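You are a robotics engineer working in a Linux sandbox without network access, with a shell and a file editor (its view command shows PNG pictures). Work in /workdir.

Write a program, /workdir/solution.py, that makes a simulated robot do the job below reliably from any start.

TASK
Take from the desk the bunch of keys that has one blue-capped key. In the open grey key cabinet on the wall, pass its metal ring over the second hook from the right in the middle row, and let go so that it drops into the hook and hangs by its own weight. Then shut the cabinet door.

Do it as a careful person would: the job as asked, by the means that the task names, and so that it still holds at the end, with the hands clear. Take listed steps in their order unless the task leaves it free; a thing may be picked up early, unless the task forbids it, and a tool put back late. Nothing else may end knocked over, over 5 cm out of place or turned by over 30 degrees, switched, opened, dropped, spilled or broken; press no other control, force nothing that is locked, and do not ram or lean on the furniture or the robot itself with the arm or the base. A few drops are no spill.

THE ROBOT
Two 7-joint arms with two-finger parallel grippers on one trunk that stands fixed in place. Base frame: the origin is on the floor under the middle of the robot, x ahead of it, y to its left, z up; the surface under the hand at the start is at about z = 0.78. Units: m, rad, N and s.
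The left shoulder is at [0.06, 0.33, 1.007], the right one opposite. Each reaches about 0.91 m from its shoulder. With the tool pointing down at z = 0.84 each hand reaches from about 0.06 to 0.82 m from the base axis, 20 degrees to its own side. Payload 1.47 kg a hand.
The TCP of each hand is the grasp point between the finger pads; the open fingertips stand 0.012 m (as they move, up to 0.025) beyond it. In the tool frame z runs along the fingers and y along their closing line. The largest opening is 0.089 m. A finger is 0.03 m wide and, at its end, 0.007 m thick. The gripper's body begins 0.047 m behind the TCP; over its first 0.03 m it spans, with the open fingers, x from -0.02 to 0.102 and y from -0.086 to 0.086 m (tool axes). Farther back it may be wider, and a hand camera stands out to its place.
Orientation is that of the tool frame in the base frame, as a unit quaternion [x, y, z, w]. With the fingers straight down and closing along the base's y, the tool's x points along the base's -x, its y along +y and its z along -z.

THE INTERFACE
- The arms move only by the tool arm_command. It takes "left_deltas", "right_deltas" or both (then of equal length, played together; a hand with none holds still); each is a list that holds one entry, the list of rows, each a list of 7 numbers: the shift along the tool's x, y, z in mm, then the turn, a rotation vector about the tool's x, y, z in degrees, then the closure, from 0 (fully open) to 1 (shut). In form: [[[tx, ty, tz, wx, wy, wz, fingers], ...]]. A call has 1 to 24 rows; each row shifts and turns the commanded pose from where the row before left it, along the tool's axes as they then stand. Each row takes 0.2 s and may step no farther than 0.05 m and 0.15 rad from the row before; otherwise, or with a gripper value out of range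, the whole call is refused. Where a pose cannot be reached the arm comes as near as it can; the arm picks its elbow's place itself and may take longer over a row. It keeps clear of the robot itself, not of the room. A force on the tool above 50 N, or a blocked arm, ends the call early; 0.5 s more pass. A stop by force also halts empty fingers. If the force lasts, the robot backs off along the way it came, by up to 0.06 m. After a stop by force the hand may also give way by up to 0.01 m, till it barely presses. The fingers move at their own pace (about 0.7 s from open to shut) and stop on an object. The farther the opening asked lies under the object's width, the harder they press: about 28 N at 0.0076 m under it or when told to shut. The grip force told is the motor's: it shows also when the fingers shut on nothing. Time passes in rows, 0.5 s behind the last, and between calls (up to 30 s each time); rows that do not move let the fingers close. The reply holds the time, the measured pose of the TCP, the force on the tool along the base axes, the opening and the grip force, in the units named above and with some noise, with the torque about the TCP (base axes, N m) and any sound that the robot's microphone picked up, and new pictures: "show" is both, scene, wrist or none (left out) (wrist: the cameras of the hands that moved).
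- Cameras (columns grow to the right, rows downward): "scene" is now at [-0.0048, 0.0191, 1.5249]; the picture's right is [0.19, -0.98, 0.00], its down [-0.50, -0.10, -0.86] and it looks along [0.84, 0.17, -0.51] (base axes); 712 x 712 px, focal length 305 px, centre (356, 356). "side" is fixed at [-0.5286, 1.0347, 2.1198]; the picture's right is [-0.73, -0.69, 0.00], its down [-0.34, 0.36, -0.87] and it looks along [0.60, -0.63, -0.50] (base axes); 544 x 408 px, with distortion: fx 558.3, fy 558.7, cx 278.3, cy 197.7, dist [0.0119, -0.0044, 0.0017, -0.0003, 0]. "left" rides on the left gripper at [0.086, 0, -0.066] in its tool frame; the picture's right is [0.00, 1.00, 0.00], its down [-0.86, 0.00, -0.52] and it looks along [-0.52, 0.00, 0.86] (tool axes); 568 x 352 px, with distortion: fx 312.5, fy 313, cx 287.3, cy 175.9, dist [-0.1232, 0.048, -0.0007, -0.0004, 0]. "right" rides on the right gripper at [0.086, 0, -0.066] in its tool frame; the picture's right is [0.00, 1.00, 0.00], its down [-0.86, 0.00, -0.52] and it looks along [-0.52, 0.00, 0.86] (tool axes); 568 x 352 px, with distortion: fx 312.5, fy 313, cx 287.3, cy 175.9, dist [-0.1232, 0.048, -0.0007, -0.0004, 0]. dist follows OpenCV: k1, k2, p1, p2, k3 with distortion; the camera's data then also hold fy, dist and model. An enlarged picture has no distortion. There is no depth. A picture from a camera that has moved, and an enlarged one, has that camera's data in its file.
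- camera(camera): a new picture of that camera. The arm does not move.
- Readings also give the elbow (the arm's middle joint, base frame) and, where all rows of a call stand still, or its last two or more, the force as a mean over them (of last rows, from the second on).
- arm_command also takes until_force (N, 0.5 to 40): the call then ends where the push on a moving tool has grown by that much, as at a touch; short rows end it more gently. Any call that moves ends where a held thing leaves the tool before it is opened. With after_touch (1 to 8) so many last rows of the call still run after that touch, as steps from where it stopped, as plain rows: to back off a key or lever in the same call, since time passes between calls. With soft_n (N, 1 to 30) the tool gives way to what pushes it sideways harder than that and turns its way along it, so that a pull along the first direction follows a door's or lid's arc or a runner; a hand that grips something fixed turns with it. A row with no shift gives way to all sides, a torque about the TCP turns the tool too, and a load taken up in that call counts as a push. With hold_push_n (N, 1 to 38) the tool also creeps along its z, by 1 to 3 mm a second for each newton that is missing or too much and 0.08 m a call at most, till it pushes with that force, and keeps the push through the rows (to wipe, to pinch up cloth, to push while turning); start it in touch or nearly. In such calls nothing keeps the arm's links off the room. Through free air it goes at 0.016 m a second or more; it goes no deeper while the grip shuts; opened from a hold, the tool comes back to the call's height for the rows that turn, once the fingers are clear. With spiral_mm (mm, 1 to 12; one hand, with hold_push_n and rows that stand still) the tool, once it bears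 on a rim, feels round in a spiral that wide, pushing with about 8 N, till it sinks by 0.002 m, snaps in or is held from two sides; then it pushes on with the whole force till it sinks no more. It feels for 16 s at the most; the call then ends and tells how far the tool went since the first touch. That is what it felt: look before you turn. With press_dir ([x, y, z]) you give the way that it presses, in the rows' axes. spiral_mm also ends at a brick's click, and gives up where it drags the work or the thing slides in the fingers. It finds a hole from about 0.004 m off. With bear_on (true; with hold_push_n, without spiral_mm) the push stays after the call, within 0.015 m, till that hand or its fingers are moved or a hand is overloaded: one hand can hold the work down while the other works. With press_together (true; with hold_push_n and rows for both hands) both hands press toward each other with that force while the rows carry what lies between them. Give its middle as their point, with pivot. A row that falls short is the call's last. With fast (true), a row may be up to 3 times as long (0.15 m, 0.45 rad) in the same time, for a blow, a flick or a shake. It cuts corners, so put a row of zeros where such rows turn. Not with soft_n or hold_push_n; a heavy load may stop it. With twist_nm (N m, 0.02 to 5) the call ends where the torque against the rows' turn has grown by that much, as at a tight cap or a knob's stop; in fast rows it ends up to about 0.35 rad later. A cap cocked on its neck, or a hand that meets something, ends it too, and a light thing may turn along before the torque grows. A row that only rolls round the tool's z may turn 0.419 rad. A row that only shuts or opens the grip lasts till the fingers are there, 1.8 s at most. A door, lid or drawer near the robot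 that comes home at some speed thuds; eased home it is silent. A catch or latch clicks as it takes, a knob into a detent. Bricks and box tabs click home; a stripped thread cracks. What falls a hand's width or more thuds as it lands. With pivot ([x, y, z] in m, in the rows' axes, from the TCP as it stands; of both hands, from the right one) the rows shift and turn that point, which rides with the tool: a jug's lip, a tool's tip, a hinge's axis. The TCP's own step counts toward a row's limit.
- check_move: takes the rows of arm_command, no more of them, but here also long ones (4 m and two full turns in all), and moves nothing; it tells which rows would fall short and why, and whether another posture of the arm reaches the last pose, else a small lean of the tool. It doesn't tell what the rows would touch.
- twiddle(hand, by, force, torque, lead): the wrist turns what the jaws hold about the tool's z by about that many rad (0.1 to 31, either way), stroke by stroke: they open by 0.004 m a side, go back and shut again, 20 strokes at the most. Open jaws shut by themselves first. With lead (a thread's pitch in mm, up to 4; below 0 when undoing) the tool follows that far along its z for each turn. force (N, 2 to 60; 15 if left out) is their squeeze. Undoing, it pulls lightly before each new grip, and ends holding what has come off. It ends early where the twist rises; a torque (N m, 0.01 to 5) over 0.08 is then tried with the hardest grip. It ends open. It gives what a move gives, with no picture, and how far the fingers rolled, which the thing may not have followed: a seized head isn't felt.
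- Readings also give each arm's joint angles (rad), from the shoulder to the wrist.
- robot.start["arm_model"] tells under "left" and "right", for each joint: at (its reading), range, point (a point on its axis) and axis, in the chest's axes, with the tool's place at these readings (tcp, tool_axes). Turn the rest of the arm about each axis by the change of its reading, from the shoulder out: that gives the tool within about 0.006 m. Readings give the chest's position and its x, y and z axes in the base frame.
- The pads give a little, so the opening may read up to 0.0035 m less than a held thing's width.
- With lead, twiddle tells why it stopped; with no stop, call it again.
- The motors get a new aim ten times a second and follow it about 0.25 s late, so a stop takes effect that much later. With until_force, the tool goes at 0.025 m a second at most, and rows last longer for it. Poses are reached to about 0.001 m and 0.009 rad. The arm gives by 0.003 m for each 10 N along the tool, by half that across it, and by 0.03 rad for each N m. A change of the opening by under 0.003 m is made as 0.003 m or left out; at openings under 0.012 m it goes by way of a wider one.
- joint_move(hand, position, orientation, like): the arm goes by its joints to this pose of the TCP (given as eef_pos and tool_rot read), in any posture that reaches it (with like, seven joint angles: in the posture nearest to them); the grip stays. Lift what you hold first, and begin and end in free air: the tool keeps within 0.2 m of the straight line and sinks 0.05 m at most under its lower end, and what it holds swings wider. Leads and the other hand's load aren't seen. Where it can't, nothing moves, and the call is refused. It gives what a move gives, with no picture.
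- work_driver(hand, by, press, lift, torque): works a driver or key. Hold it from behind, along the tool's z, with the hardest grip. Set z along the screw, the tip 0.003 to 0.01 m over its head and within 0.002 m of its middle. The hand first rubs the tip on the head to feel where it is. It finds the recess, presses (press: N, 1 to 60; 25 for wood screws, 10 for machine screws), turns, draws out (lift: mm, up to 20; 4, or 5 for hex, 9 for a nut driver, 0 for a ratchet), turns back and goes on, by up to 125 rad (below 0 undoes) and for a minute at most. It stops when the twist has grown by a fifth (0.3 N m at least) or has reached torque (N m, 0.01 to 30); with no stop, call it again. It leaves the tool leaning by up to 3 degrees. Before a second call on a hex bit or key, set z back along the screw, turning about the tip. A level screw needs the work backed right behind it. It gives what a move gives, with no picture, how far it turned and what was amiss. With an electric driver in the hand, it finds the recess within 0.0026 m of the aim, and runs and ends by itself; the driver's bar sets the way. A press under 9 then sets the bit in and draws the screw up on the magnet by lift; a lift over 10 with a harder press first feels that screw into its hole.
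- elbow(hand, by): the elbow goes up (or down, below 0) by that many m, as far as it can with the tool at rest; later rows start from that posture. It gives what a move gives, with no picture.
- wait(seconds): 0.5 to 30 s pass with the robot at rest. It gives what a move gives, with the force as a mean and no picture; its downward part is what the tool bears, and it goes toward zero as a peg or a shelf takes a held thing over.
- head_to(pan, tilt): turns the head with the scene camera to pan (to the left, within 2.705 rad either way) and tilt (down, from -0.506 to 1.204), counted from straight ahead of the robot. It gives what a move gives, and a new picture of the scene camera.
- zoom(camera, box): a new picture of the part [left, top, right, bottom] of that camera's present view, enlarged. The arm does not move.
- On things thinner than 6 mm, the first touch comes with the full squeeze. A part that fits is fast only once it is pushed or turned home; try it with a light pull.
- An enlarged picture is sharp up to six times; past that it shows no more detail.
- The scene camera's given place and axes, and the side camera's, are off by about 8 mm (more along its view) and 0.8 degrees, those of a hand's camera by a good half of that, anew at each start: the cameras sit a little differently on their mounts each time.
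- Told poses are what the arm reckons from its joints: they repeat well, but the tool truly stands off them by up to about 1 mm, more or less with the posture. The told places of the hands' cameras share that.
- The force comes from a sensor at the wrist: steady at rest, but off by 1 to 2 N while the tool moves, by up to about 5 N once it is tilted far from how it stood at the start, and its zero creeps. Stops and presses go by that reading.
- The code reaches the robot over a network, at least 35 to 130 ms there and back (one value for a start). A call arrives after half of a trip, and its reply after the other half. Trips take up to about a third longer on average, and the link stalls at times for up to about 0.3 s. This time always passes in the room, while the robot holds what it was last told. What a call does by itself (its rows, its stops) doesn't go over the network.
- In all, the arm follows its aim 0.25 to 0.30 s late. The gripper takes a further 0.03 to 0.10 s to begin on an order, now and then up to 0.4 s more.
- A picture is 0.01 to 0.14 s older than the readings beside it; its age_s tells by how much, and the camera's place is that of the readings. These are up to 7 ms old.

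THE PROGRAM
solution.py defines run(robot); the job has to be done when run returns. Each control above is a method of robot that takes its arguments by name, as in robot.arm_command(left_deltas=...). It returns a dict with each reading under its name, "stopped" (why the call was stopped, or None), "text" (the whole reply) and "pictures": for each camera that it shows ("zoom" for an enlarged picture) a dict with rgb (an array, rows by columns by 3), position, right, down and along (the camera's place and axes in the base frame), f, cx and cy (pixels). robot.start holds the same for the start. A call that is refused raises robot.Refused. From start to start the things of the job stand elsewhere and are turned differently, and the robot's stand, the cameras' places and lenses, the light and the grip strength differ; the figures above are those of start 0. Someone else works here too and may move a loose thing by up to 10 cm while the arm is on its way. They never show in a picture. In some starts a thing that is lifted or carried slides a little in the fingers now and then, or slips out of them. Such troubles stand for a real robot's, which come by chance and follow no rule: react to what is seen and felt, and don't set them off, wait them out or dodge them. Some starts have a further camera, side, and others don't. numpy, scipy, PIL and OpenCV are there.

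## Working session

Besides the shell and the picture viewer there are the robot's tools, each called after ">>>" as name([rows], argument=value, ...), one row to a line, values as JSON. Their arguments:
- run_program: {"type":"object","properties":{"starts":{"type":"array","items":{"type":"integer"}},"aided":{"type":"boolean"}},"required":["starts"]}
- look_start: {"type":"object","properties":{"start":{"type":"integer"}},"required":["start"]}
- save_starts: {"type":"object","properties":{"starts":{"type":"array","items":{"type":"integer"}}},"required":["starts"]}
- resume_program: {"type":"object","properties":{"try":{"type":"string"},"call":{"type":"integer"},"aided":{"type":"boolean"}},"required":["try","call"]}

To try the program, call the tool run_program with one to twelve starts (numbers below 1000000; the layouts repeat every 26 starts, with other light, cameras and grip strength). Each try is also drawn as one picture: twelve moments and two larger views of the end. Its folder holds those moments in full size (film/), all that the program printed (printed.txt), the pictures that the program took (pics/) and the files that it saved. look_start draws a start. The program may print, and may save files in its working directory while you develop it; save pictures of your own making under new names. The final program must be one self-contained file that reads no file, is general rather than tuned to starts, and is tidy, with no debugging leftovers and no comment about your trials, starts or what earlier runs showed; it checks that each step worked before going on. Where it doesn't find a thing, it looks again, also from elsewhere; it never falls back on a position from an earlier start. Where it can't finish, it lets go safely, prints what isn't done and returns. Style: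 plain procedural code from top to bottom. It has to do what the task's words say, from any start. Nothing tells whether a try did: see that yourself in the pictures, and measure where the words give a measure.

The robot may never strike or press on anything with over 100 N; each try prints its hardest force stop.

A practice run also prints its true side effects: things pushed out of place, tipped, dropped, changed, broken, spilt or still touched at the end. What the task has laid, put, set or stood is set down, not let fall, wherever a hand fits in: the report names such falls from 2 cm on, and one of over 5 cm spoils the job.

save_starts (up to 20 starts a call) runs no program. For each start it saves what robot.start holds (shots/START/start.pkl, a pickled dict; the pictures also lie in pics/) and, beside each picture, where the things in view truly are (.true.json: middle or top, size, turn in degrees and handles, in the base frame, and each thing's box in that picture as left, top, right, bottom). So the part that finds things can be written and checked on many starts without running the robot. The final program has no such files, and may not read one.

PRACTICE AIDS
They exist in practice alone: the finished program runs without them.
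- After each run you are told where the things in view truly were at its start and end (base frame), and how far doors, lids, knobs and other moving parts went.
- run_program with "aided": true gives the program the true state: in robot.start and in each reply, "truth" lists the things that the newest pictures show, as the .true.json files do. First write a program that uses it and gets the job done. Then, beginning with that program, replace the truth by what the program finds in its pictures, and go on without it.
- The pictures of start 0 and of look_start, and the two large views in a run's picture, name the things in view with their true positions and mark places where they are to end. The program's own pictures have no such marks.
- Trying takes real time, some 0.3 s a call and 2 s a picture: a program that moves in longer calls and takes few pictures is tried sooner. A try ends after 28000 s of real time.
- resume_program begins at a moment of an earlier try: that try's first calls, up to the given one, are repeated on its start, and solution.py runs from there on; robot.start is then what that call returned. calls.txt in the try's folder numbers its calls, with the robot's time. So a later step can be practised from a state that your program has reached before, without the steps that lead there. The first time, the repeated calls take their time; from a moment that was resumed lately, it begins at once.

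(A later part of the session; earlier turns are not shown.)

>>> run_program(starts=[32,104,105,106,107,109,110,111,112,114,115,116], aided=true)

```text
start 32: the program ran to its end; ended at 104 s after 62 calls; force stops 0; side effects: none; picture: runs/025_start32/film.png
truly, at the start (base frame, m): bunch of keys middle [0.369, 0.032, 0.783], turned 19.0 degrees; middle fourth key hook top [0.816, 0.047, 1.388], turned -90.0 degrees; key cabinet door middle [0.613, 0.28, 1.38], turned to 105.0 degrees (shut 0.0, open 105.0); alarm test key middle [0.405, 0.402, 0.806], slid to -0.0 (shut 0.0, open 0.002)
truly, at the end (base frame, m): bunch of keys middle [0.814, 0.048, 1.358], turned -92.0 degrees; middle fourth key hook top [0.816, 0.047, 1.388], turned -90.0 degrees; key cabinet door middle [0.613, 0.28, 1.38], turned to 105.0 degrees (shut 0.0, open 105.0); mug middle [0.378, -0.674, 0.896], turned -130.0 degrees; alarm test key middle [0.405, 0.402, 0.806], slid to -0.0 (shut 0.0, open 0.002); carbon monoxide alarm middle [0.425, 0.43, 0.792], turned -90.0 degrees; alarm battery flap middle [0.457, 0.43, 0.805], turned to -0.0 degrees (shut 0.0, open 110.0); alkaline battery middle [0.449, 0.428, 0.791], turned -90.0 degrees; new key card middle [0.42, -0.38, 0.781], turned -82.0 degrees; pen middle [0.41, 0.6, 0.785], turned -20.0 degrees; kettle lid middle [0.601, -0.685, 1.065], turned to -0.0 degrees (shut 0.0, open 82.0); key card middle [0.39, -0.24, 0.781], turned -104.0 degrees; tea bag middle [0.39, -0.77, 0.854], turned -75.0 degrees; kettle switch middle [0.503, -0.737, 0.888], turned to 0.0 degrees (shut 0.0, open 14.0); erase key middle [0.566, -0.386, 0.804], slid to -0.0 (shut 0.0, open 0.002)
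truly, parts that move: key cabinet door turns from 0 (shut) to 105 (open) degrees: 105 at the start, 105 to 105 on the way, 105 at the end; alarm test key slides from 0 (shut) to 2 (open) mm: -0 at the start, -0 to -0 on the way, -0 at the end; alarm battery flap turns from 0 (shut) to 110 (open) degrees: -0 at the start, -0 to -0 on the way, -0 at the end; terminal OK key slides from 0 (shut) to 2 (open) mm: -0 at the start, -0 to -0 on the way, -0 at the end; terminal 0 key slides from 0 (shut) to 2 (open) mm: -0 at the start, -0 to -0 on the way, -0 at the end; terminal C key slides from 0 (shut) to 2 (open) mm: -0 at the start, -0 to -0 on the way, -0 at the end; terminal 9 key slides from 0 (shut) to 2 (open) mm: -0 at the start, -0 to -0 on the way, -0 at the end; terminal 8 key slides from 0 (shut) to 2 (open) mm: -0 at the start, -0 to -0 on the way, -0 at the end
Done: the keys hang on their hook and the cabinet door is shut.
cal {'right': array([-2.1, -2.7, -3.9])} calls 61 time 103.8

start 104: the program ran to its end; ended at 125 s after 72 calls; force stops 0; side effects: none; picture: runs/025_start104/film.png
truly, at the start (base frame, m): bunch of keys middle [0.355, -0.195, 0.783], turned -29.0 degrees; middle fourth key hook top [0.866, 0.047, 1.388], turned -90.0 degrees; key cabinet door middle [0.663, 0.28, 1.38], turned to 105.0 degrees (shut 0.0, open 105.0); alarm test key middle [0.455, 0.402, 0.806], slid to -0.0 (shut 0.0, open 0.002)
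truly, at the end (base frame, m): bunch of keys middle [0.865, 0.048, 1.358], turned 18.0 degrees; middle fourth key hook top [0.866, 0.047, 1.388], turned -90.0 degrees; key cabinet door middle [0.663, 0.28, 1.38], turned to 105.0 degrees (shut 0.0, open 105.0); mug middle [0.428, -0.674, 0.896], turned -130.0 degrees; alarm test key middle [0.455, 0.402, 0.806], slid to -0.0 (shut 0.0, open 0.002); carbon monoxide alarm middle [0.475, 0.43, 0.792], turned -90.0 degrees; alarm battery flap middle [0.507, 0.43, 0.805], turned to -0.0 degrees (shut 0.0, open 110.0); new key card middle [0.47, -0.38, 0.781], turned -82.0 degrees; pen middle [0.46, 0.6, 0.785], turned -20.0 degrees; key card middle [0.44, -0.24, 0.781], turned -104.0 degrees; tea bag middle [0.44, -0.77, 0.854], turned -75.0 degrees
truly, parts that move: key cabinet door turns from 0 (shut) to 105 (open) degrees: 105 at the start, 105 to 105 on the way, 105 at the end; alarm test key slides from 0 (shut) to 2 (open) mm: -0 at the start, -0 to -0 on the way, -0 at the end; terminal C key slides from 0 (shut) to 2 (open) mm: -0 at the start, -0 to -0 on the way, -0 at the end; terminal 0 key slides from 0 (shut) to 2 (open) mm: -0 at the start, -0 to -0 on the way, -0 at the end; terminal 7 key slides from 0 (shut) to 2 (open) mm: -0 at the start, -0 to -0 on the way, -0 at the end; terminal OK key slides from 0 (shut) to 2 (open) mm: -0 at the start, -0 to -0 on the way, -0 at the end; terminal 8 key slides from 0 (shut) to 2 (open) mm: -0 at the start, -0 to -0 on the way, -0 at the end; terminal 4 key slides from 0 (shut) to 2 (open) mm: -0 at the start, -0 to -0 on the way, -0 at the end
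Done: the keys hang on their hook and the cabinet door is shut.
cal {'left': array([ 4.1, -0.5, -5.2])} calls 71 time 124.9

start 105: the program ran to its end; ended at 161 s after 84 calls; force stops 0; side effects: none; picture: runs/025_start105/film.png
truly, at the start (base frame, m): bunch of keys middle [0.289, -0.099, 0.783], turned -39.0 degrees; middle fourth key hook top [0.766, -0.053, 1.388], turned -90.0 degrees; key cabinet door middle [0.563, 0.18, 1.38], turned to 105.0 degrees (shut 0.0, open 105.0); right code wheel middle [0.713, 0.39, 1.308], turned to 0.0 degrees (shut 0.0, open 300.0); middle code wheel middle [0.713, 0.45, 1.308], turned to 0.0 degrees (shut 0.0, open 300.0); key safe door middle [0.723, 0.449, 1.283], turned to 0.0 degrees (shut 0.0, open 110.0); alarm test key middle [0.355, 0.302, 0.806], slid to -0.0 (shut 0.0, open 0.002); alarm battery flap middle [0.407, 0.33, 0.805], turned to -0.0 degrees (shut 0.0, open 110.0); left code wheel middle [0.713, 0.51, 1.308], turned to 0.0 degrees (shut 0.0, open 300.0); carbon monoxide alarm middle [0.375, 0.33, 0.792], turned -90.0 degrees; alkaline battery middle [0.399, 0.328, 0.791], turned -90.0 degrees; key card middle [0.34, -0.34, 0.781], turned -104.0 degrees
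truly, at the end (base frame, m): bunch of keys middle [0.764, -0.053, 1.358], turned 128.0 degrees; middle fourth key hook top [0.766, -0.053, 1.388], turned -90.0 degrees; key cabinet door middle [0.563, 0.18, 1.38], turned to 105.0 degrees (shut 0.0, open 105.0); pen middle [0.36, 0.5, 0.785], turned -20.0 degrees; new key card middle [0.37, -0.48, 0.781], turned -82.0 degrees; alarm test key middle [0.355, 0.302, 0.806], slid to -0.0 (shut 0.0, open 0.002); carbon monoxide alarm middle [0.375, 0.33, 0.792], turned -90.0 degrees; key card middle [0.34, -0.34, 0.781], turned -104.0 degrees; alarm battery flap middle [0.407, 0.33, 0.805], turned to -0.0 degrees (shut 0.0, open 110.0); alkaline battery middle [0.399, 0.328, 0.791], turned -90.0 degrees; mug middle [0.328, -0.774, 0.896], turned -130.0 degrees; erase key middle [0.516, -0.486, 0.804], slid to -0.0 (shut 0.0, open 0.002); guest registration card middle [0.37, 0.66, 0.78], turned -86.0 degrees; write key middle [0.55, -0.486, 0.804], slid to -0.0 (shut 0.0, open 0.002); kettle lid middle [0.551, -0.785, 1.065], turned to -0.0 degrees (shut 0.0, open 82.0); nights dial middle [0.615, -0.47, 0.857], turned to 0.0 degrees (shut 0.0, open 200.0)
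truly, parts that move: key cabinet door turns from 0 (shut) to 105 (open) degrees: 105 at the start, 105 to 105 on the way, 105 at the end; right code wheel turns from 0 (shut) to 300 (open) degrees: 0 at the start, 0 to 0 on the way, 0 at the end; middle code wheel turns from 0 (shut) to 300 (open) degrees: 0 at the start, 0 to 0 on the way, 0 at the end; key safe door turns from 0 (shut) to 110 (open) degrees: 0 at the start, 0 to 0 on the way, 0 at the end; alarm test key slides from 0 (shut) to 2 (open) mm: -0 at the start, -0 to -0 on the way, -0 at the end; alarm battery flap turns from 0 (shut) to 110 (open) degrees: -0 at the start, -0 to -0 on the way, -0 at the end; left code wheel turns from 0 (shut) to 300 (open) degrees: 0 at the start, 0 to 0 on the way, 0 at the end; terminal C key slides from 0 (shut) to 2 (open) mm: -0 at the start, -0 to -0 on the way, -0 at the end
Done: the keys hang on their hook and the cabinet door is shut.
cal {'right': array([-2.9,  1.7, -1.8])} calls 83 time 161.2

start 106: the program ran to its end; ended at 205 s after 112 calls; force stops 0; side effects: none; picture: runs/025_start106/film.png
truly, at the start (base frame, m): bunch of keys middle [0.261, -0.058, 0.783], turned -83.0 degrees; middle fourth key hook top [0.766, -0.053, 1.388], turned -90.0 degrees; key cabinet door middle [0.563, 0.18, 1.38], turned to 105.0 degrees (shut 0.0, open 105.0); right code wheel middle [0.713, 0.39, 1.308], turned to 0.0 degrees (shut 0.0, open 300.0); middle code wheel middle [0.713, 0.45, 1.308], turned to 0.0 degrees (shut 0.0, open 300.0); key safe door middle [0.723, 0.449, 1.283], turned to 0.0 degrees (shut 0.0, open 110.0); alarm test key middle [0.355, 0.302, 0.806], slid to -0.0 (shut 0.0, open 0.002); alarm battery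 flap middle [0.407, 0.33, 0.805], turned to -0.0 degrees (shut 0.0, open 110.0); left code wheel middle [0.713, 0.51, 1.308], turned to 0.0 degrees (shut 0.0, open 300.0); carbon monoxide alarm middle [0.375, 0.33, 0.792], turned -90.0 degrees; alkaline battery middle [0.399, 0.328, 0.791], turned -90.0 degrees; key card middle [0.34, -0.34, 0.781], turned -104.0 degrees
truly, at the end (base frame, m): bunch of keys middle [0.764, -0.052, 1.358], turned -82.0 degrees; middle fourth key hook top [0.766, -0.053, 1.388], turned -90.0 degrees; key cabinet door middle [0.563, 0.18, 1.38], turned to 105.0 degrees (shut 0.0, open 105.0); pen middle [0.36, 0.5, 0.785], turned -20.0 degrees; new key card middle [0.37, -0.48, 0.781], turned -82.0 degrees; alarm test key middle [0.355, 0.302, 0.806], slid to -0.0 (shut 0.0, open 0.002); carbon monoxide alarm middle [0.375, 0.33, 0.792], turned -90.0 degrees; key card middle [0.34, -0.34, 0.781], turned -104.0 degrees; alarm battery flap middle [0.407, 0.33, 0.805], turned to -0.0 degrees (shut 0.0, open 110.0); alkaline battery middle [0.399, 0.328, 0.791], turned -90.0 degrees; mug middle [0.328, -0.774, 0.896], turned -130.0 degrees; erase key middle [0.516, -0.486, 0.804], slid to -0.0 (shut 0.0, open 0.002); guest registration card middle [0.37, 0.66, 0.78], turned -86.0 degrees; write key middle [0.55, -0.486, 0.804], slid to -0.0 (shut 0.0, open 0.002); kettle lid middle [0.551, -0.785, 1.065], turned to -0.0 degrees (shut 0.0, open 82.0); nights dial middle [0.615, -0.47, 0.857], turned to 0.0 degrees (shut 0.0, open 200.0)
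truly, parts that move: key cabinet door turns from 0 (shut) to 105 (open) degrees: 105 at the start, 105 to 105 on the way, 105 at the end; right code wheel turns from 0 (shut) to 300 (open) degrees: 0 at the start, 0 to 0 on the way, 0 at the end; middle code wheel turns from 0 (shut) to 300 (open) degrees: 0 at the start, 0 to 0 on the way, 0 at the end; key safe door turns from 0 (shut) to 110 (open) degrees: 0 at the start, 0 to 0 on the way, 0 at the end; alarm test key slides from 0 (shut) to 2 (open) mm: -0 at the start, -0 to -0 on the way, -0 at the end; alarm battery flap turns from 0 (shut) to 110 (open) degrees: -0 at the start, -0 to -0 on the way, -0 at the end; left code wheel turns from 0 (shut) to 300 (open) degrees: 0 at the start, 0 to 0 on the way, 0 at the end; terminal C key slides from 0 (shut) to 2 (open) mm: -0 at the start, -0 to -0 on the way, -0 at the end
Done: the keys hang on their hook and the cabinet door is shut.
cal {'right': array([ 3.3, -2.5,  0.9])} calls 111 time 205.2

start 107: the program ran to its end; ended at 335 s after 178 calls; force stops 0; side effects: none; picture: runs/025_start107/film.png
truly, at the start (base frame, m): bunch of keys middle [0.371, 0.006, 0.783], turned 103.0 degrees; middle fourth key hook top [0.816, -0.003, 1.388], turned -90.0 degrees; key cabinet door middle [0.613, 0.23, 1.38], turned to 105.0 degrees (shut 0.0, open 105.0); alarm test key middle [0.405, 0.352, 0.806], slid to -0.0 (shut 0.0, open 0.002); alarm battery flap middle [0.457, 0.38, 0.805], turned to -0.0 degrees (shut 0.0, open 110.0)
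truly, at the end (base frame, m): bunch of keys middle [0.816, -0.002, 1.357], turned -91.0 degrees; middle fourth key hook top [0.816, -0.003, 1.388], turned -90.0 degrees; key cabinet door middle [0.613, 0.23, 1.38], turned to 105.0 degrees (shut 0.0, open 105.0); alarm test key middle [0.405, 0.352, 0.806], slid to -0.0 (shut 0.0, open 0.002); mug middle [0.378, -0.724, 0.896], turned -130.0 degrees; carbon monoxide alarm middle [0.425, 0.38, 0.792], turned -90.0 degrees; new key card middle [0.42, -0.43, 0.781], turned -82.0 degrees; pen middle [0.41, 0.55, 0.785], turned -20.0 degrees; alarm battery flap middle [0.457, 0.38, 0.805], turned to -0.0 degrees (shut 0.0, open 110.0); alkaline battery middle [0.449, 0.378, 0.791], turned -90.0 degrees; key card middle [0.39, -0.29, 0.781], turned -104.0 degrees; erase key middle [0.566, -0.436, 0.804], slid to -0.0 (shut 0.0, open 0.002); kettle lid middle [0.601, -0.735, 1.065], turned to -0.0 degrees (shut 0.0, open 82.0)
truly, parts that move: key cabinet door turns from 0 (shut) to 105 (open) degrees: 105 at the start, 105 to 105 on the way, 105 at the end; alarm test key slides from 0 (shut) to 2 (open) mm: -0 at the start, -0 to -0 on the way, -0 at the end; alarm battery flap turns from 0 (shut) to 110 (open) degrees: -0 at the start, -0 to -0 on the way, -0 at the end; terminal 0 key slides from 0 (shut) to 2 (open) mm: -0 at the start, -0 to -0 on the way, -0 at the end; terminal C key slides from 0 (shut) to 2 (open) mm: -0 at the start, -0 to -0 on the way, -0 at the end; terminal OK key slides from 0 (shut) to 2 (open) mm: -0 at the start, -0 to -0 on the way, -0 at the end; terminal 8 key slides from 0 (shut) to 2 (open) mm: -0 at the start, -0 to -0 on the way, -0 at the end; terminal 7 key slides from 0 (shut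) to 2 (open) mm: -0 at the start, -0 to -0 on the way, -0 at the end
Done: the keys hang on their hook and the cabinet door is shut.
cal {'right': array([-6.5,  1.8,  0.2]), 'left': array([-1.4, -3.7, -0. ])} calls 176 time 334.5

start 109: the program ran to its end; ended at 147 s after 78 calls; force stops 0; side effects: none; picture: runs/025_start109/film.png
truly, at the start (base frame, m): bunch of keys middle [0.311, -0.211, 0.783], turned 104.0 degrees; middle fourth key hook top [0.816, 0.047, 1.388], turned -90.0 degrees; key cabinet door middle [0.613, 0.28, 1.38], turned to 105.0 degrees (shut 0.0, open 105.0); alarm test key middle [0.405, 0.402, 0.806], slid to -0.0 (shut 0.0, open 0.002)
truly, at the end (base frame, m): bunch of keys middle [0.815, 0.048, 1.358], turned -51.0 degrees; middle fourth key hook top [0.816, 0.047, 1.388], turned -90.0 degrees; key cabinet door middle [0.613, 0.28, 1.38], turned to 105.0 degrees (shut 0.0, open 105.0); mug middle [0.378, -0.674, 0.896], turned -130.0 degrees; alarm test key middle [0.405, 0.402, 0.806], slid to -0.0 (shut 0.0, open 0.002); carbon monoxide alarm middle [0.425, 0.43, 0.792], turned -90.0 degrees; alarm battery flap middle [0.457, 0.43, 0.805], turned to -0.0 degrees (shut 0.0, open 110.0); alkaline battery middle [0.449, 0.428, 0.791], turned -90.0 degrees; new key card middle [0.42, -0.38, 0.781], turned -82.0 degrees; pen middle [0.41, 0.6, 0.785], turned -20.0 degrees; kettle lid middle [0.601, -0.685, 1.065], turned to -0.0 degrees (shut 0.0, open 82.0); key card middle [0.39, -0.24, 0.781], turned -104.0 degrees; tea bag middle [0.39, -0.77, 0.854], turned -75.0 degrees; kettle switch middle [0.503, -0.737, 0.888], turned to 0.0 degrees (shut 0.0, open 14.0); erase key middle [0.566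, -0.386, 0.804], slid to -0.0 (shut 0.0, open 0.002)
truly, parts that move: key cabinet door turns from 0 (shut) to 105 (open) degrees: 105 at the start, 105 to 105 on the way, 105 at the end; alarm test key slides from 0 (shut) to 2 (open) mm: -0 at the start, -0 to -0 on the way, -0 at the end; alarm battery flap turns from 0 (shut) to 110 (open) degrees: -0 at the start, -0 to -0 on the way, -0 at the end; terminal OK key slides from 0 (shut) to 2 (open) mm: -0 at the start, -0 to -0 on the way, -0 at the end; terminal 0 key slides from 0 (shut) to 2 (open) mm: -0 at the start, -0 to -0 on the way, -0 at the end; terminal C key slides from 0 (shut) to 2 (open) mm: -0 at the start, -0 to -0 on the way, -0 at the end; terminal 9 key slides from 0 (shut) to 2 (open) mm: -0 at the start, -0 to -0 on the way, -0 at the end; terminal 8 key slides from 0 (shut) to 2 (open) mm: -0 at the start, -0 to -0 on the way, -0 at the end
Done: the keys hang on their hook and the cabinet door is shut.
cal {'right': array([ 0.2, -3.9,  5.1])} calls 77 time 146.5

start 110: the program ran to its end; ended at 197 s after 106 calls; force stops 0; side effects: none; picture: runs/025_start110/film.png
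truly, at the start (base frame, m): bunch of keys middle [0.369, 0.032, 0.783], turned 19.0 degrees; middle fourth key hook top [0.816, 0.047, 1.388], turned -90.0 degrees; key cabinet door middle [0.613, 0.28, 1.38], turned to 105.0 degrees (shut 0.0, open 105.0); alarm test key middle [0.405, 0.402, 0.806], slid to -0.0 (shut 0.0, open 0.002)
truly, at the end (base frame, m): bunch of keys middle [0.815, 0.048, 1.358], turned -67.0 degrees; middle fourth key hook top [0.816, 0.047, 1.388], turned -90.0 degrees; key cabinet door middle [0.613, 0.28, 1.38], turned to 105.0 degrees (shut 0.0, open 105.0); mug middle [0.378, -0.674, 0.896], turned -130.0 degrees; alarm test key middle [0.405, 0.402, 0.806], slid to -0.0 (shut 0.0, open 0.002); carbon monoxide alarm middle [0.425, 0.43, 0.792], turned -90.0 degrees; alarm battery flap middle [0.457, 0.43, 0.805], turned to -0.0 degrees (shut 0.0, open 110.0); alkaline battery middle [0.449, 0.428, 0.791], turned -90.0 degrees; new key card middle [0.42, -0.38, 0.781], turned -82.0 degrees; pen middle [0.41, 0.6, 0.785], turned -20.0 degrees; kettle lid middle [0.601, -0.685, 1.065], turned to -0.0 degrees (shut 0.0, open 82.0); key card middle [0.39, -0.24, 0.781], turned -104.0 degrees; tea bag middle [0.39, -0.77, 0.854], turned -75.0 degrees; kettle switch middle [0.503, -0.737, 0.888], turned to 0.0 degrees (shut 0.0, open 14.0); erase key middle [0.566, -0.386, 0.804], slid to -0.0 (shut 0.0, open 0.002)
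truly, parts that move: key cabinet door turns from 0 (shut) to 105 (open) degrees: 105 at the start, 105 to 105 on the way, 105 at the end; alarm test key slides from 0 (shut) to 2 (open) mm: -0 at the start, -0 to -0 on the way, -0 at the end; alarm battery flap turns from 0 (shut) to 110 (open) degrees: -0 at the start, -0 to -0 on the way, -0 at the end; terminal OK key slides from 0 (shut) to 2 (open) mm: -0 at the start, -0 to -0 on the way, -0 at the end; terminal 0 key slides from 0 (shut) to 2 (open) mm: -0 at the start, -0 to -0 on the way, -0 at the end; terminal C key slides from 0 (shut) to 2 (open) mm: -0 at the start, -0 to -0 on the way, -0 at the end; terminal 9 key slides from 0 (shut) to 2 (open) mm: -0 at the start, -0 to -0 on the way, -0 at the end; terminal 8 key slides from 0 (shut) to 2 (open) mm: -0 at the start, -0 to -0 on the way, -0 at the end
Done: the keys hang on their hook and the cabinet door is shut.
cal {'right': array([ 0.2, -4.6, -0.9]), 'left': array([0.4, 0.6, 9. ])} calls 105 time 197.2

start 111: the program ran to its end; ended at 218 s after 128 calls; force stops 0; side effects: none; picture: runs/025_start111/film.png
truly, at the start (base frame, m): bunch of keys middle [0.298, -0.085, 0.783], turned -179.0 degrees; middle fourth key hook top [0.816, -0.103, 1.388], turned -90.0 degrees; key cabinet door middle [0.613, 0.13, 1.38], turned to 105.0 degrees (shut 0.0, open 105.0); alarm test key middle [0.405, 0.252, 0.806], slid to -0.0 (shut 0.0, open 0.002); right code wheel middle [0.763, 0.34, 1.308], turned to 0.0 degrees (shut 0.0, open 300.0); alarm battery flap middle [0.457, 0.28, 0.805], turned to -0.0 degrees (shut 0.0, open 110.0); middle code wheel middle [0.763, 0.4, 1.308], turned to 0.0 degrees (shut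 0.0, open 300.0)
truly, at the end (base frame, m): bunch of keys middle [0.815, -0.103, 1.358], turned 108.0 degrees; middle fourth key hook top [0.816, -0.103, 1.388], turned -90.0 degrees; key cabinet door middle [0.613, 0.13, 1.38], turned to 105.0 degrees (shut 0.0, open 105.0); pen middle [0.41, 0.45, 0.785], turned -20.0 degrees; key card middle [0.39, -0.39, 0.781], turned -104.0 degrees; new key card middle [0.42, -0.53, 0.781], turned -82.0 degrees; alarm test key middle [0.405, 0.252, 0.806], slid to -0.0 (shut 0.0, open 0.002); guest registration card middle [0.42, 0.61, 0.78], turned -86.0 degrees; carbon monoxide alarm middle [0.425, 0.28, 0.792], turned -90.0 degrees; alarm battery flap middle [0.457, 0.28, 0.805], turned to -0.0 degrees (shut 0.0, open 110.0); mug middle [0.378, -0.824, 0.896], turned -130.0 degrees; erase key middle [0.566, -0.536, 0.804], slid to -0.0 (shut 0.0, open 0.002)
truly, parts that move: key cabinet door turns from 0 (shut) to 105 (open) degrees: 105 at the start, 105 to 105 on the way, 105 at the end; alarm test key slides from 0 (shut) to 2 (open) mm: -0 at the start, -0 to -0 on the way, -0 at the end; right code wheel turns from 0 (shut) to 300 (open) degrees: 0 at the start, 0 to 0 on the way, 0 at the end; alarm battery flap turns from 0 (shut) to 110 (open) degrees: -0 at the start, -0 to -0 on the way, -0 at the end; middle code wheel turns from 0 (shut) to 300 (open) degrees: 0 at the start, 0 to 0 on the way, 0 at the end; terminal C key slides from 0 (shut) to 2 (open) mm: -0 at the start, -0 to -0 on the way, -0 at the end; terminal 0 key slides from 0 (shut) to 2 (open) mm: -0 at the start, -0 to -0 on the way, -0 at the end; terminal 7 key slides from 0 (shut) to 2 (open) mm: -0 at the start, -0 to -0 on the way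, -0 at the end
Done: the keys hang on their hook and the cabinet door is shut.
cal {'right': array([-5.7, -2.2, 13.3]), 'left': array([-3.4,  1.8, -4.2])} calls 126 time 218.4

start 112: the program ran to its end; ended at 316 s after 163 calls; force stops 0; side effects: none; picture: runs/025_start112/film.png
truly, at the start (base frame, m): bunch of keys middle [0.343, 0.015, 0.783], turned 148.0 degrees; middle fourth key hook top [0.766, -0.053, 1.388], turned -90.0 degrees; key cabinet door middle [0.563, 0.18, 1.38], turned to 105.0 degrees (shut 0.0, open 105.0); right code wheel middle [0.713, 0.39, 1.308], turned to 0.0 degrees (shut 0.0, open 300.0); middle code wheel middle [0.713, 0.45, 1.308], turned to 0.0 degrees (shut 0.0, open 300.0); key safe door middle [0.723, 0.449, 1.283], turned to 0.0 degrees (shut 0.0, open 110.0); alarm test key middle [0.355, 0.302, 0.806], slid to -0.0 (shut 0.0, open 0.002); alarm battery flap middle [0.407, 0.33, 0.805], turned to -0.0 degrees (shut 0.0, open 110.0); left code wheel middle [0.713, 0.51, 1.308], turned to 0.0 degrees (shut 0.0, open 300.0); carbon monoxide alarm middle [0.375, 0.33, 0.792], turned -90.0 degrees; alkaline battery middle [0.399, 0.328, 0.791], turned -90.0 degrees; key card middle [0.34, -0.34, 0.781], turned -104.0 degrees
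truly, at the end (base frame, m): bunch of keys middle [0.766, -0.052, 1.357], turned -87.0 degrees; middle fourth key hook top [0.766, -0.053, 1.388], turned -90.0 degrees; key cabinet door middle [0.563, 0.18, 1.38], turned to 105.0 degrees (shut 0.0, open 105.0); pen middle [0.36, 0.5, 0.785], turned -20.0 degrees; new key card middle [0.37, -0.48, 0.781], turned -82.0 degrees; alarm test key middle [0.355, 0.302, 0.806], slid to -0.0 (shut 0.0, open 0.002); carbon monoxide alarm middle [0.375, 0.33, 0.792], turned -90.0 degrees; key card middle [0.34, -0.34, 0.781], turned -104.0 degrees; alarm battery flap middle [0.407, 0.33, 0.805], turned to -0.0 degrees (shut 0.0, open 110.0); mug middle [0.328, -0.774, 0.896], turned -130.0 degrees; erase key middle [0.516, -0.486, 0.804], slid to -0.0 (shut 0.0, open 0.002); guest registration card middle [0.37, 0.66, 0.78], turned -86.0 degrees; write key middle [0.55, -0.486, 0.804], slid to -0.0 (shut 0.0, open 0.002); kettle lid middle [0.551, -0.785, 1.065], turned to -0.0 degrees (shut 0.0, open 82.0); nights dial middle [0.615, -0.47, 0.857], turned to 0.0 degrees (shut 0.0, open 200.0)
truly, parts that move: key cabinet door turns from 0 (shut) to 105 (open) degrees: 105 at the start, 105 to 105 on the way, 105 at the end; right code wheel turns from 0 (shut) to 300 (open) degrees: 0 at the start, 0 to 0 on the way, 0 at the end; middle code wheel turns from 0 (shut) to 300 (open) degrees: 0 at the start, 0 to 0 on the way, 0 at the end; key safe door turns from 0 (shut) to 110 (open) degrees: 0 at the start, 0 to 0 on the way, 0 at the end; alarm test key slides from 0 (shut) to 2 (open) mm: -0 at the start, -0 to -0 on the way, -0 at the end; alarm battery flap turns from 0 (shut) to 110 (open) degrees: -0 at the start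, -0 to -0 on the way, -0 at the end; left code wheel turns from 0 (shut) to 300 (open) degrees: 0 at the start, 0 to 0 on the way, 0 at the end; terminal C key slides from 0 (shut) to 2 (open) mm: -0 at the start, -0 to -0 on the way, -0 at the end
Done: the keys hang on their hook and the cabinet door is shut.
cal {'right': array([-0.5, -2.4, -5.8]), 'left': array([-3.6, -0.1, -1.1])} calls 161 time 316.0

start 114: the program ran to its end; ended at 68 s after 40 calls; force stops 0; side effects: none; picture: runs/025_start114/film.png
truly, at the start (base frame, m): bunch of keys middle [0.369, -0.194, 0.783], turned 160.0 degrees; middle fourth key hook top [0.766, -0.153, 1.388], turned -90.0 degrees; key cabinet door middle [0.563, 0.08, 1.38], turned to 105.0 degrees (shut 0.0, open 105.0); middle code wheel middle [0.713, 0.35, 1.308], turned to 0.0 degrees (shut 0.0, open 300.0); right code wheel middle [0.713, 0.29, 1.308], turned to 0.0 degrees (shut 0.0, open 300.0); key safe door middle [0.723, 0.349, 1.283], turned to 0.0 degrees (shut 0.0, open 110.0); left code wheel middle [0.713, 0.41, 1.308], turned to 0.0 degrees (shut 0.0, open 300.0); terminal OK key middle [0.449, -0.279, 0.816], slid to -0.0 (shut 0.0, open 0.002); terminal 0 key middle [0.449, -0.25, 0.816], slid to -0.0 (shut 0.0, open 0.002); terminal 9 key middle [0.474, -0.279, 0.816], slid to -0.0 (shut 0.0, open 0.002); alarm battery flap middle [0.407, 0.23, 0.805], turned to -0.0 degrees (shut 0.0, open 110.0); alarm test key middle [0.355, 0.202, 0.806], slid to -0.0 (shut 0.0, open 0.002); terminal C key middle [0.449, -0.221, 0.816], slid to -0.0 (shut 0.0, open 0.002); terminal 8 key middle [0.474, -0.25, 0.816], slid to -0.0 (shut 0.0, open 0.002)
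truly, at the end (base frame, m): bunch of keys middle [0.764, -0.153, 1.358], turned 120.0 degrees; middle fourth key hook top [0.766, -0.153, 1.388], turned -90.0 degrees; key cabinet door middle [0.563, 0.08, 1.38], turned to 105.0 degrees (shut 0.0, open 105.0); key card middle [0.34, -0.44, 0.781], turned -104.0 degrees; pen middle [0.36, 0.4, 0.785], turned -20.0 degrees; guest registration card middle [0.37, 0.56, 0.78], turned -86.0 degrees; new key card middle [0.37, -0.58, 0.781], turned -82.0 degrees; terminal OK key middle [0.449, -0.279, 0.816], slid to -0.0 (shut 0.0, open 0.002); terminal 9 key middle [0.474, -0.279, 0.816], slid to -0.0 (shut 0.0, open 0.002); carbon monoxide alarm middle [0.375, 0.23, 0.792], turned -90.0 degrees; terminal 0 key middle [0.449, -0.25, 0.816], slid to -0.0 (shut 0.0, open 0.002); alarm battery flap middle [0.407, 0.23, 0.805], turned to -0.0 degrees (shut 0.0, open 110.0); alarm test key middle [0.355, 0.202, 0.806], slid to -0.0 (shut 0.0, open 0.002); alkaline battery middle [0.399, 0.228, 0.791], turned -90.0 degrees; erase key middle [0.516, -0.586, 0.804], slid to -0.0 (shut 0.0, open 0.002); terminal 6 key middle [0.499, -0.279, 0.816], slid to -0.0 (shut 0.0, open 0.002)
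truly, parts that move: key cabinet door turns from 0 (shut) to 105 (open) degrees: 105 at the start, 105 to 105 on the way, 105 at the end; middle code wheel turns from 0 (shut) to 300 (open) degrees: 0 at the start, 0 to 0 on the way, 0 at the end; right code wheel turns from 0 (shut) to 300 (open) degrees: 0 at the start, 0 to 0 on the way, 0 at the end; key safe door turns from 0 (shut) to 110 (open) degrees: 0 at the start, 0 to 0 on the way, 0 at the end; left code wheel turns from 0 (shut) to 300 (open) degrees: 0 at the start, 0 to 0 on the way, 0 at the end; terminal OK key slides from 0 (shut) to 2 (open) mm: -0 at the start, -0 to -0 on the way, -0 at the end; terminal 0 key slides from 0 (shut) to 2 (open) mm: -0 at the start, -0 to -0 on the way, -0 at the end; terminal 9 key slides from 0 (shut) to 2 (open) mm: -0 at the start, -0 to -0 on the way, -0 at the end
Done: the keys hang on their hook and the cabinet door is shut.
cal {'right': array([ 1.6,  1.8, -4.2])} calls 40 time 68.1

start 115: the program ran to its end; ended at 71 s after 42 calls; force stops 0; side effects: none; picture: runs/025_start115/film.png
truly, at the start (base frame, m): bunch of keys middle [0.387, -0.125, 0.783], turned 72.0 degrees; middle fourth key hook top [0.766, -0.153, 1.388], turned -90.0 degrees; key cabinet door middle [0.563, 0.08, 1.38], turned to 105.0 degrees (shut 0.0, open 105.0); middle code wheel middle [0.713, 0.35, 1.308], turned to 0.0 degrees (shut 0.0, open 300.0); right code wheel middle [0.713, 0.29, 1.308], turned to 0.0 degrees (shut 0.0, open 300.0); key safe door middle [0.723, 0.349, 1.283], turned to 0.0 degrees (shut 0.0, open 110.0); left code wheel middle [0.713, 0.41, 1.308], turned to 0.0 degrees (shut 0.0, open 300.0); terminal OK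 key middle [0.449, -0.279, 0.816], slid to -0.0 (shut 0.0, open 0.002); terminal 0 key middle [0.449, -0.25, 0.816], slid to -0.0 (shut 0.0, open 0.002); terminal 9 key middle [0.474, -0.279, 0.816], slid to -0.0 (shut 0.0, open 0.002); alarm battery flap middle [0.407, 0.23, 0.805], turned to -0.0 degrees (shut 0.0, open 110.0); alarm test key middle [0.355, 0.202, 0.806], slid to -0.0 (shut 0.0, open 0.002); terminal C key middle [0.449, -0.221, 0.816], slid to -0.0 (shut 0.0, open 0.002); terminal 8 key middle [0.474, -0.25, 0.816], slid to -0.0 (shut 0.0, open 0.002)
truly, at the end (base frame, m): bunch of keys middle [0.764, -0.153, 1.358], turned 118.0 degrees; middle fourth key hook top [0.766, -0.153, 1.388], turned -90.0 degrees; key cabinet door middle [0.563, 0.08, 1.38], turned to 105.0 degrees (shut 0.0, open 105.0); key card middle [0.34, -0.44, 0.781], turned -104.0 degrees; pen middle [0.36, 0.4, 0.785], turned -20.0 degrees; guest registration card middle [0.37, 0.56, 0.78], turned -86.0 degrees; new key card middle [0.37, -0.58, 0.781], turned -82.0 degrees; terminal OK key middle [0.449, -0.279, 0.816], slid to -0.0 (shut 0.0, open 0.002); terminal 9 key middle [0.474, -0.279, 0.816], slid to -0.0 (shut 0.0, open 0.002); carbon monoxide alarm middle [0.375, 0.23, 0.792], turned -90.0 degrees; terminal 0 key middle [0.449, -0.25, 0.816], slid to -0.0 (shut 0.0, open 0.002); alarm battery flap middle [0.407, 0.23, 0.805], turned to -0.0 degrees (shut 0.0, open 110.0); alarm test key middle [0.355, 0.202, 0.806], slid to -0.0 (shut 0.0, open 0.002); erase key middle [0.516, -0.586, 0.804], slid to -0.0 (shut 0.0, open 0.002); alkaline battery middle [0.399, 0.228, 0.791], turned -90.0 degrees; terminal 6 key middle [0.499, -0.279, 0.816], slid to -0.0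 (shut 0.0, open 0.002)
truly, parts that move: key cabinet door turns from 0 (shut) to 105 (open) degrees: 105 at the start, 105 to 105 on the way, 105 at the end; middle code wheel turns from 0 (shut) to 300 (open) degrees: 0 at the start, 0 to 0 on the way, 0 at the end; right code wheel turns from 0 (shut) to 300 (open) degrees: 0 at the start, 0 to 0 on the way, 0 at the end; key safe door turns from 0 (shut) to 110 (open) degrees: 0 at the start, 0 to 0 on the way, 0 at the end; left code wheel turns from 0 (shut) to 300 (open) degrees: 0 at the start, 0 to 0 on the way, 0 at the end; terminal OK key slides from 0 (shut) to 2 (open) mm: -0 at the start, -0 to -0 on the way, -0 at the end; terminal 0 key slides from 0 (shut) to 2 (open) mm: -0 at the start, -0 to -0 on the way, -0 at the end; terminal 9 key slides from 0 (shut) to 2 (open) mm: -0 at the start, -0 to -0 on the way, -0 at the end
Done: the keys hang on their hook and the cabinet door is shut.
cal {'right': array([  3.9,  -1.7, -10.1])} calls 41 time 71.0

start 116: the program ran to its end; ended at 105 s after 64 calls; force stops 0; side effects: none; picture: runs/025_start116/film.png
truly, at the start (base frame, m): bunch of keys middle [0.286, 0.033, 0.783], turned -60.0 degrees; middle fourth key hook top [0.766, -0.053, 1.388], turned -90.0 degrees; key cabinet door middle [0.563, 0.18, 1.38], turned to 105.0 degrees (shut 0.0, open 105.0); right code wheel middle [0.713, 0.39, 1.308], turned to 0.0 degrees (shut 0.0, open 300.0); middle code wheel middle [0.713, 0.45, 1.308], turned to 0.0 degrees (shut 0.0, open 300.0); key safe door middle [0.723, 0.449, 1.283], turned to 0.0 degrees (shut 0.0, open 110.0); alarm test key middle [0.355, 0.302, 0.806], slid to -0.0 (shut 0.0, open 0.002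); alarm battery flap middle [0.407, 0.33, 0.805], turned to -0.0 degrees (shut 0.0, open 110.0); left code wheel middle [0.713, 0.51, 1.308], turned to 0.0 degrees (shut 0.0, open 300.0); carbon monoxide alarm middle [0.375, 0.33, 0.792], turned -90.0 degrees; alkaline battery middle [0.399, 0.328, 0.791], turned -90.0 degrees; key card middle [0.34, -0.34, 0.781], turned -104.0 degrees
truly, at the end (base frame, m): bunch of keys middle [0.765, -0.052, 1.357], turned -84.0 degrees; middle fourth key hook top [0.766, -0.053, 1.388], turned -90.0 degrees; key cabinet door middle [0.563, 0.18, 1.38], turned to 105.0 degrees (shut 0.0, open 105.0); pen middle [0.36, 0.5, 0.785], turned -20.0 degrees; new key card middle [0.37, -0.48, 0.781], turned -82.0 degrees; alarm test key middle [0.355, 0.302, 0.806], slid to -0.0 (shut 0.0, open 0.002); carbon monoxide alarm middle [0.375, 0.33, 0.792], turned -90.0 degrees; key card middle [0.34, -0.34, 0.781], turned -104.0 degrees; alarm battery flap middle [0.407, 0.33, 0.805], turned to -0.0 degrees (shut 0.0, open 110.0); alkaline battery middle [0.399, 0.328, 0.791], turned -90.0 degrees; mug middle [0.328, -0.774, 0.896], turned -130.0 degrees; erase key middle [0.516, -0.486, 0.804], slid to -0.0 (shut 0.0, open 0.002); guest registration card middle [0.37, 0.66, 0.78], turned -86.0 degrees; write key middle [0.55, -0.486, 0.804], slid to -0.0 (shut 0.0, open 0.002); kettle lid middle [0.551, -0.785, 1.065], turned to -0.0 degrees (shut 0.0, open 82.0); nights dial middle [0.615, -0.47, 0.857], turned to 0.0 degrees (shut 0.0, open 200.0)
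truly, parts that move: key cabinet door turns from 0 (shut) to 105 (open) degrees: 105 at the start, 105 to 105 on the way, 105 at the end; right code wheel turns from 0 (shut) to 300 (open) degrees: 0 at the start, 0 to 0 on the way, 0 at the end; middle code wheel turns from 0 (shut) to 300 (open) degrees: 0 at the start, 0 to 0 on the way, 0 at the end; key safe door turns from 0 (shut) to 110 (open) degrees: 0 at the start, 0 to 0 on the way, 0 at the end; alarm test key slides from 0 (shut) to 2 (open) mm: -0 at the start, -0 to -0 on the way, -0 at the end; alarm battery flap turns from 0 (shut) to 110 (open) degrees: -0 at the start, -0 to -0 on the way, -0 at the end; left code wheel turns from 0 (shut) to 300 (open) degrees: 0 at the start, 0 to 0 on the way, 0 at the end; terminal C key slides from 0 (shut) to 2 (open) mm: -0 at the start, -0 to -0 on the way, -0 at the end
Done: the keys hang on their hook and the cabinet door is shut.
cal {'right': array([ 0.3, -4.2, -1.5])} calls 62 time 104.7
```

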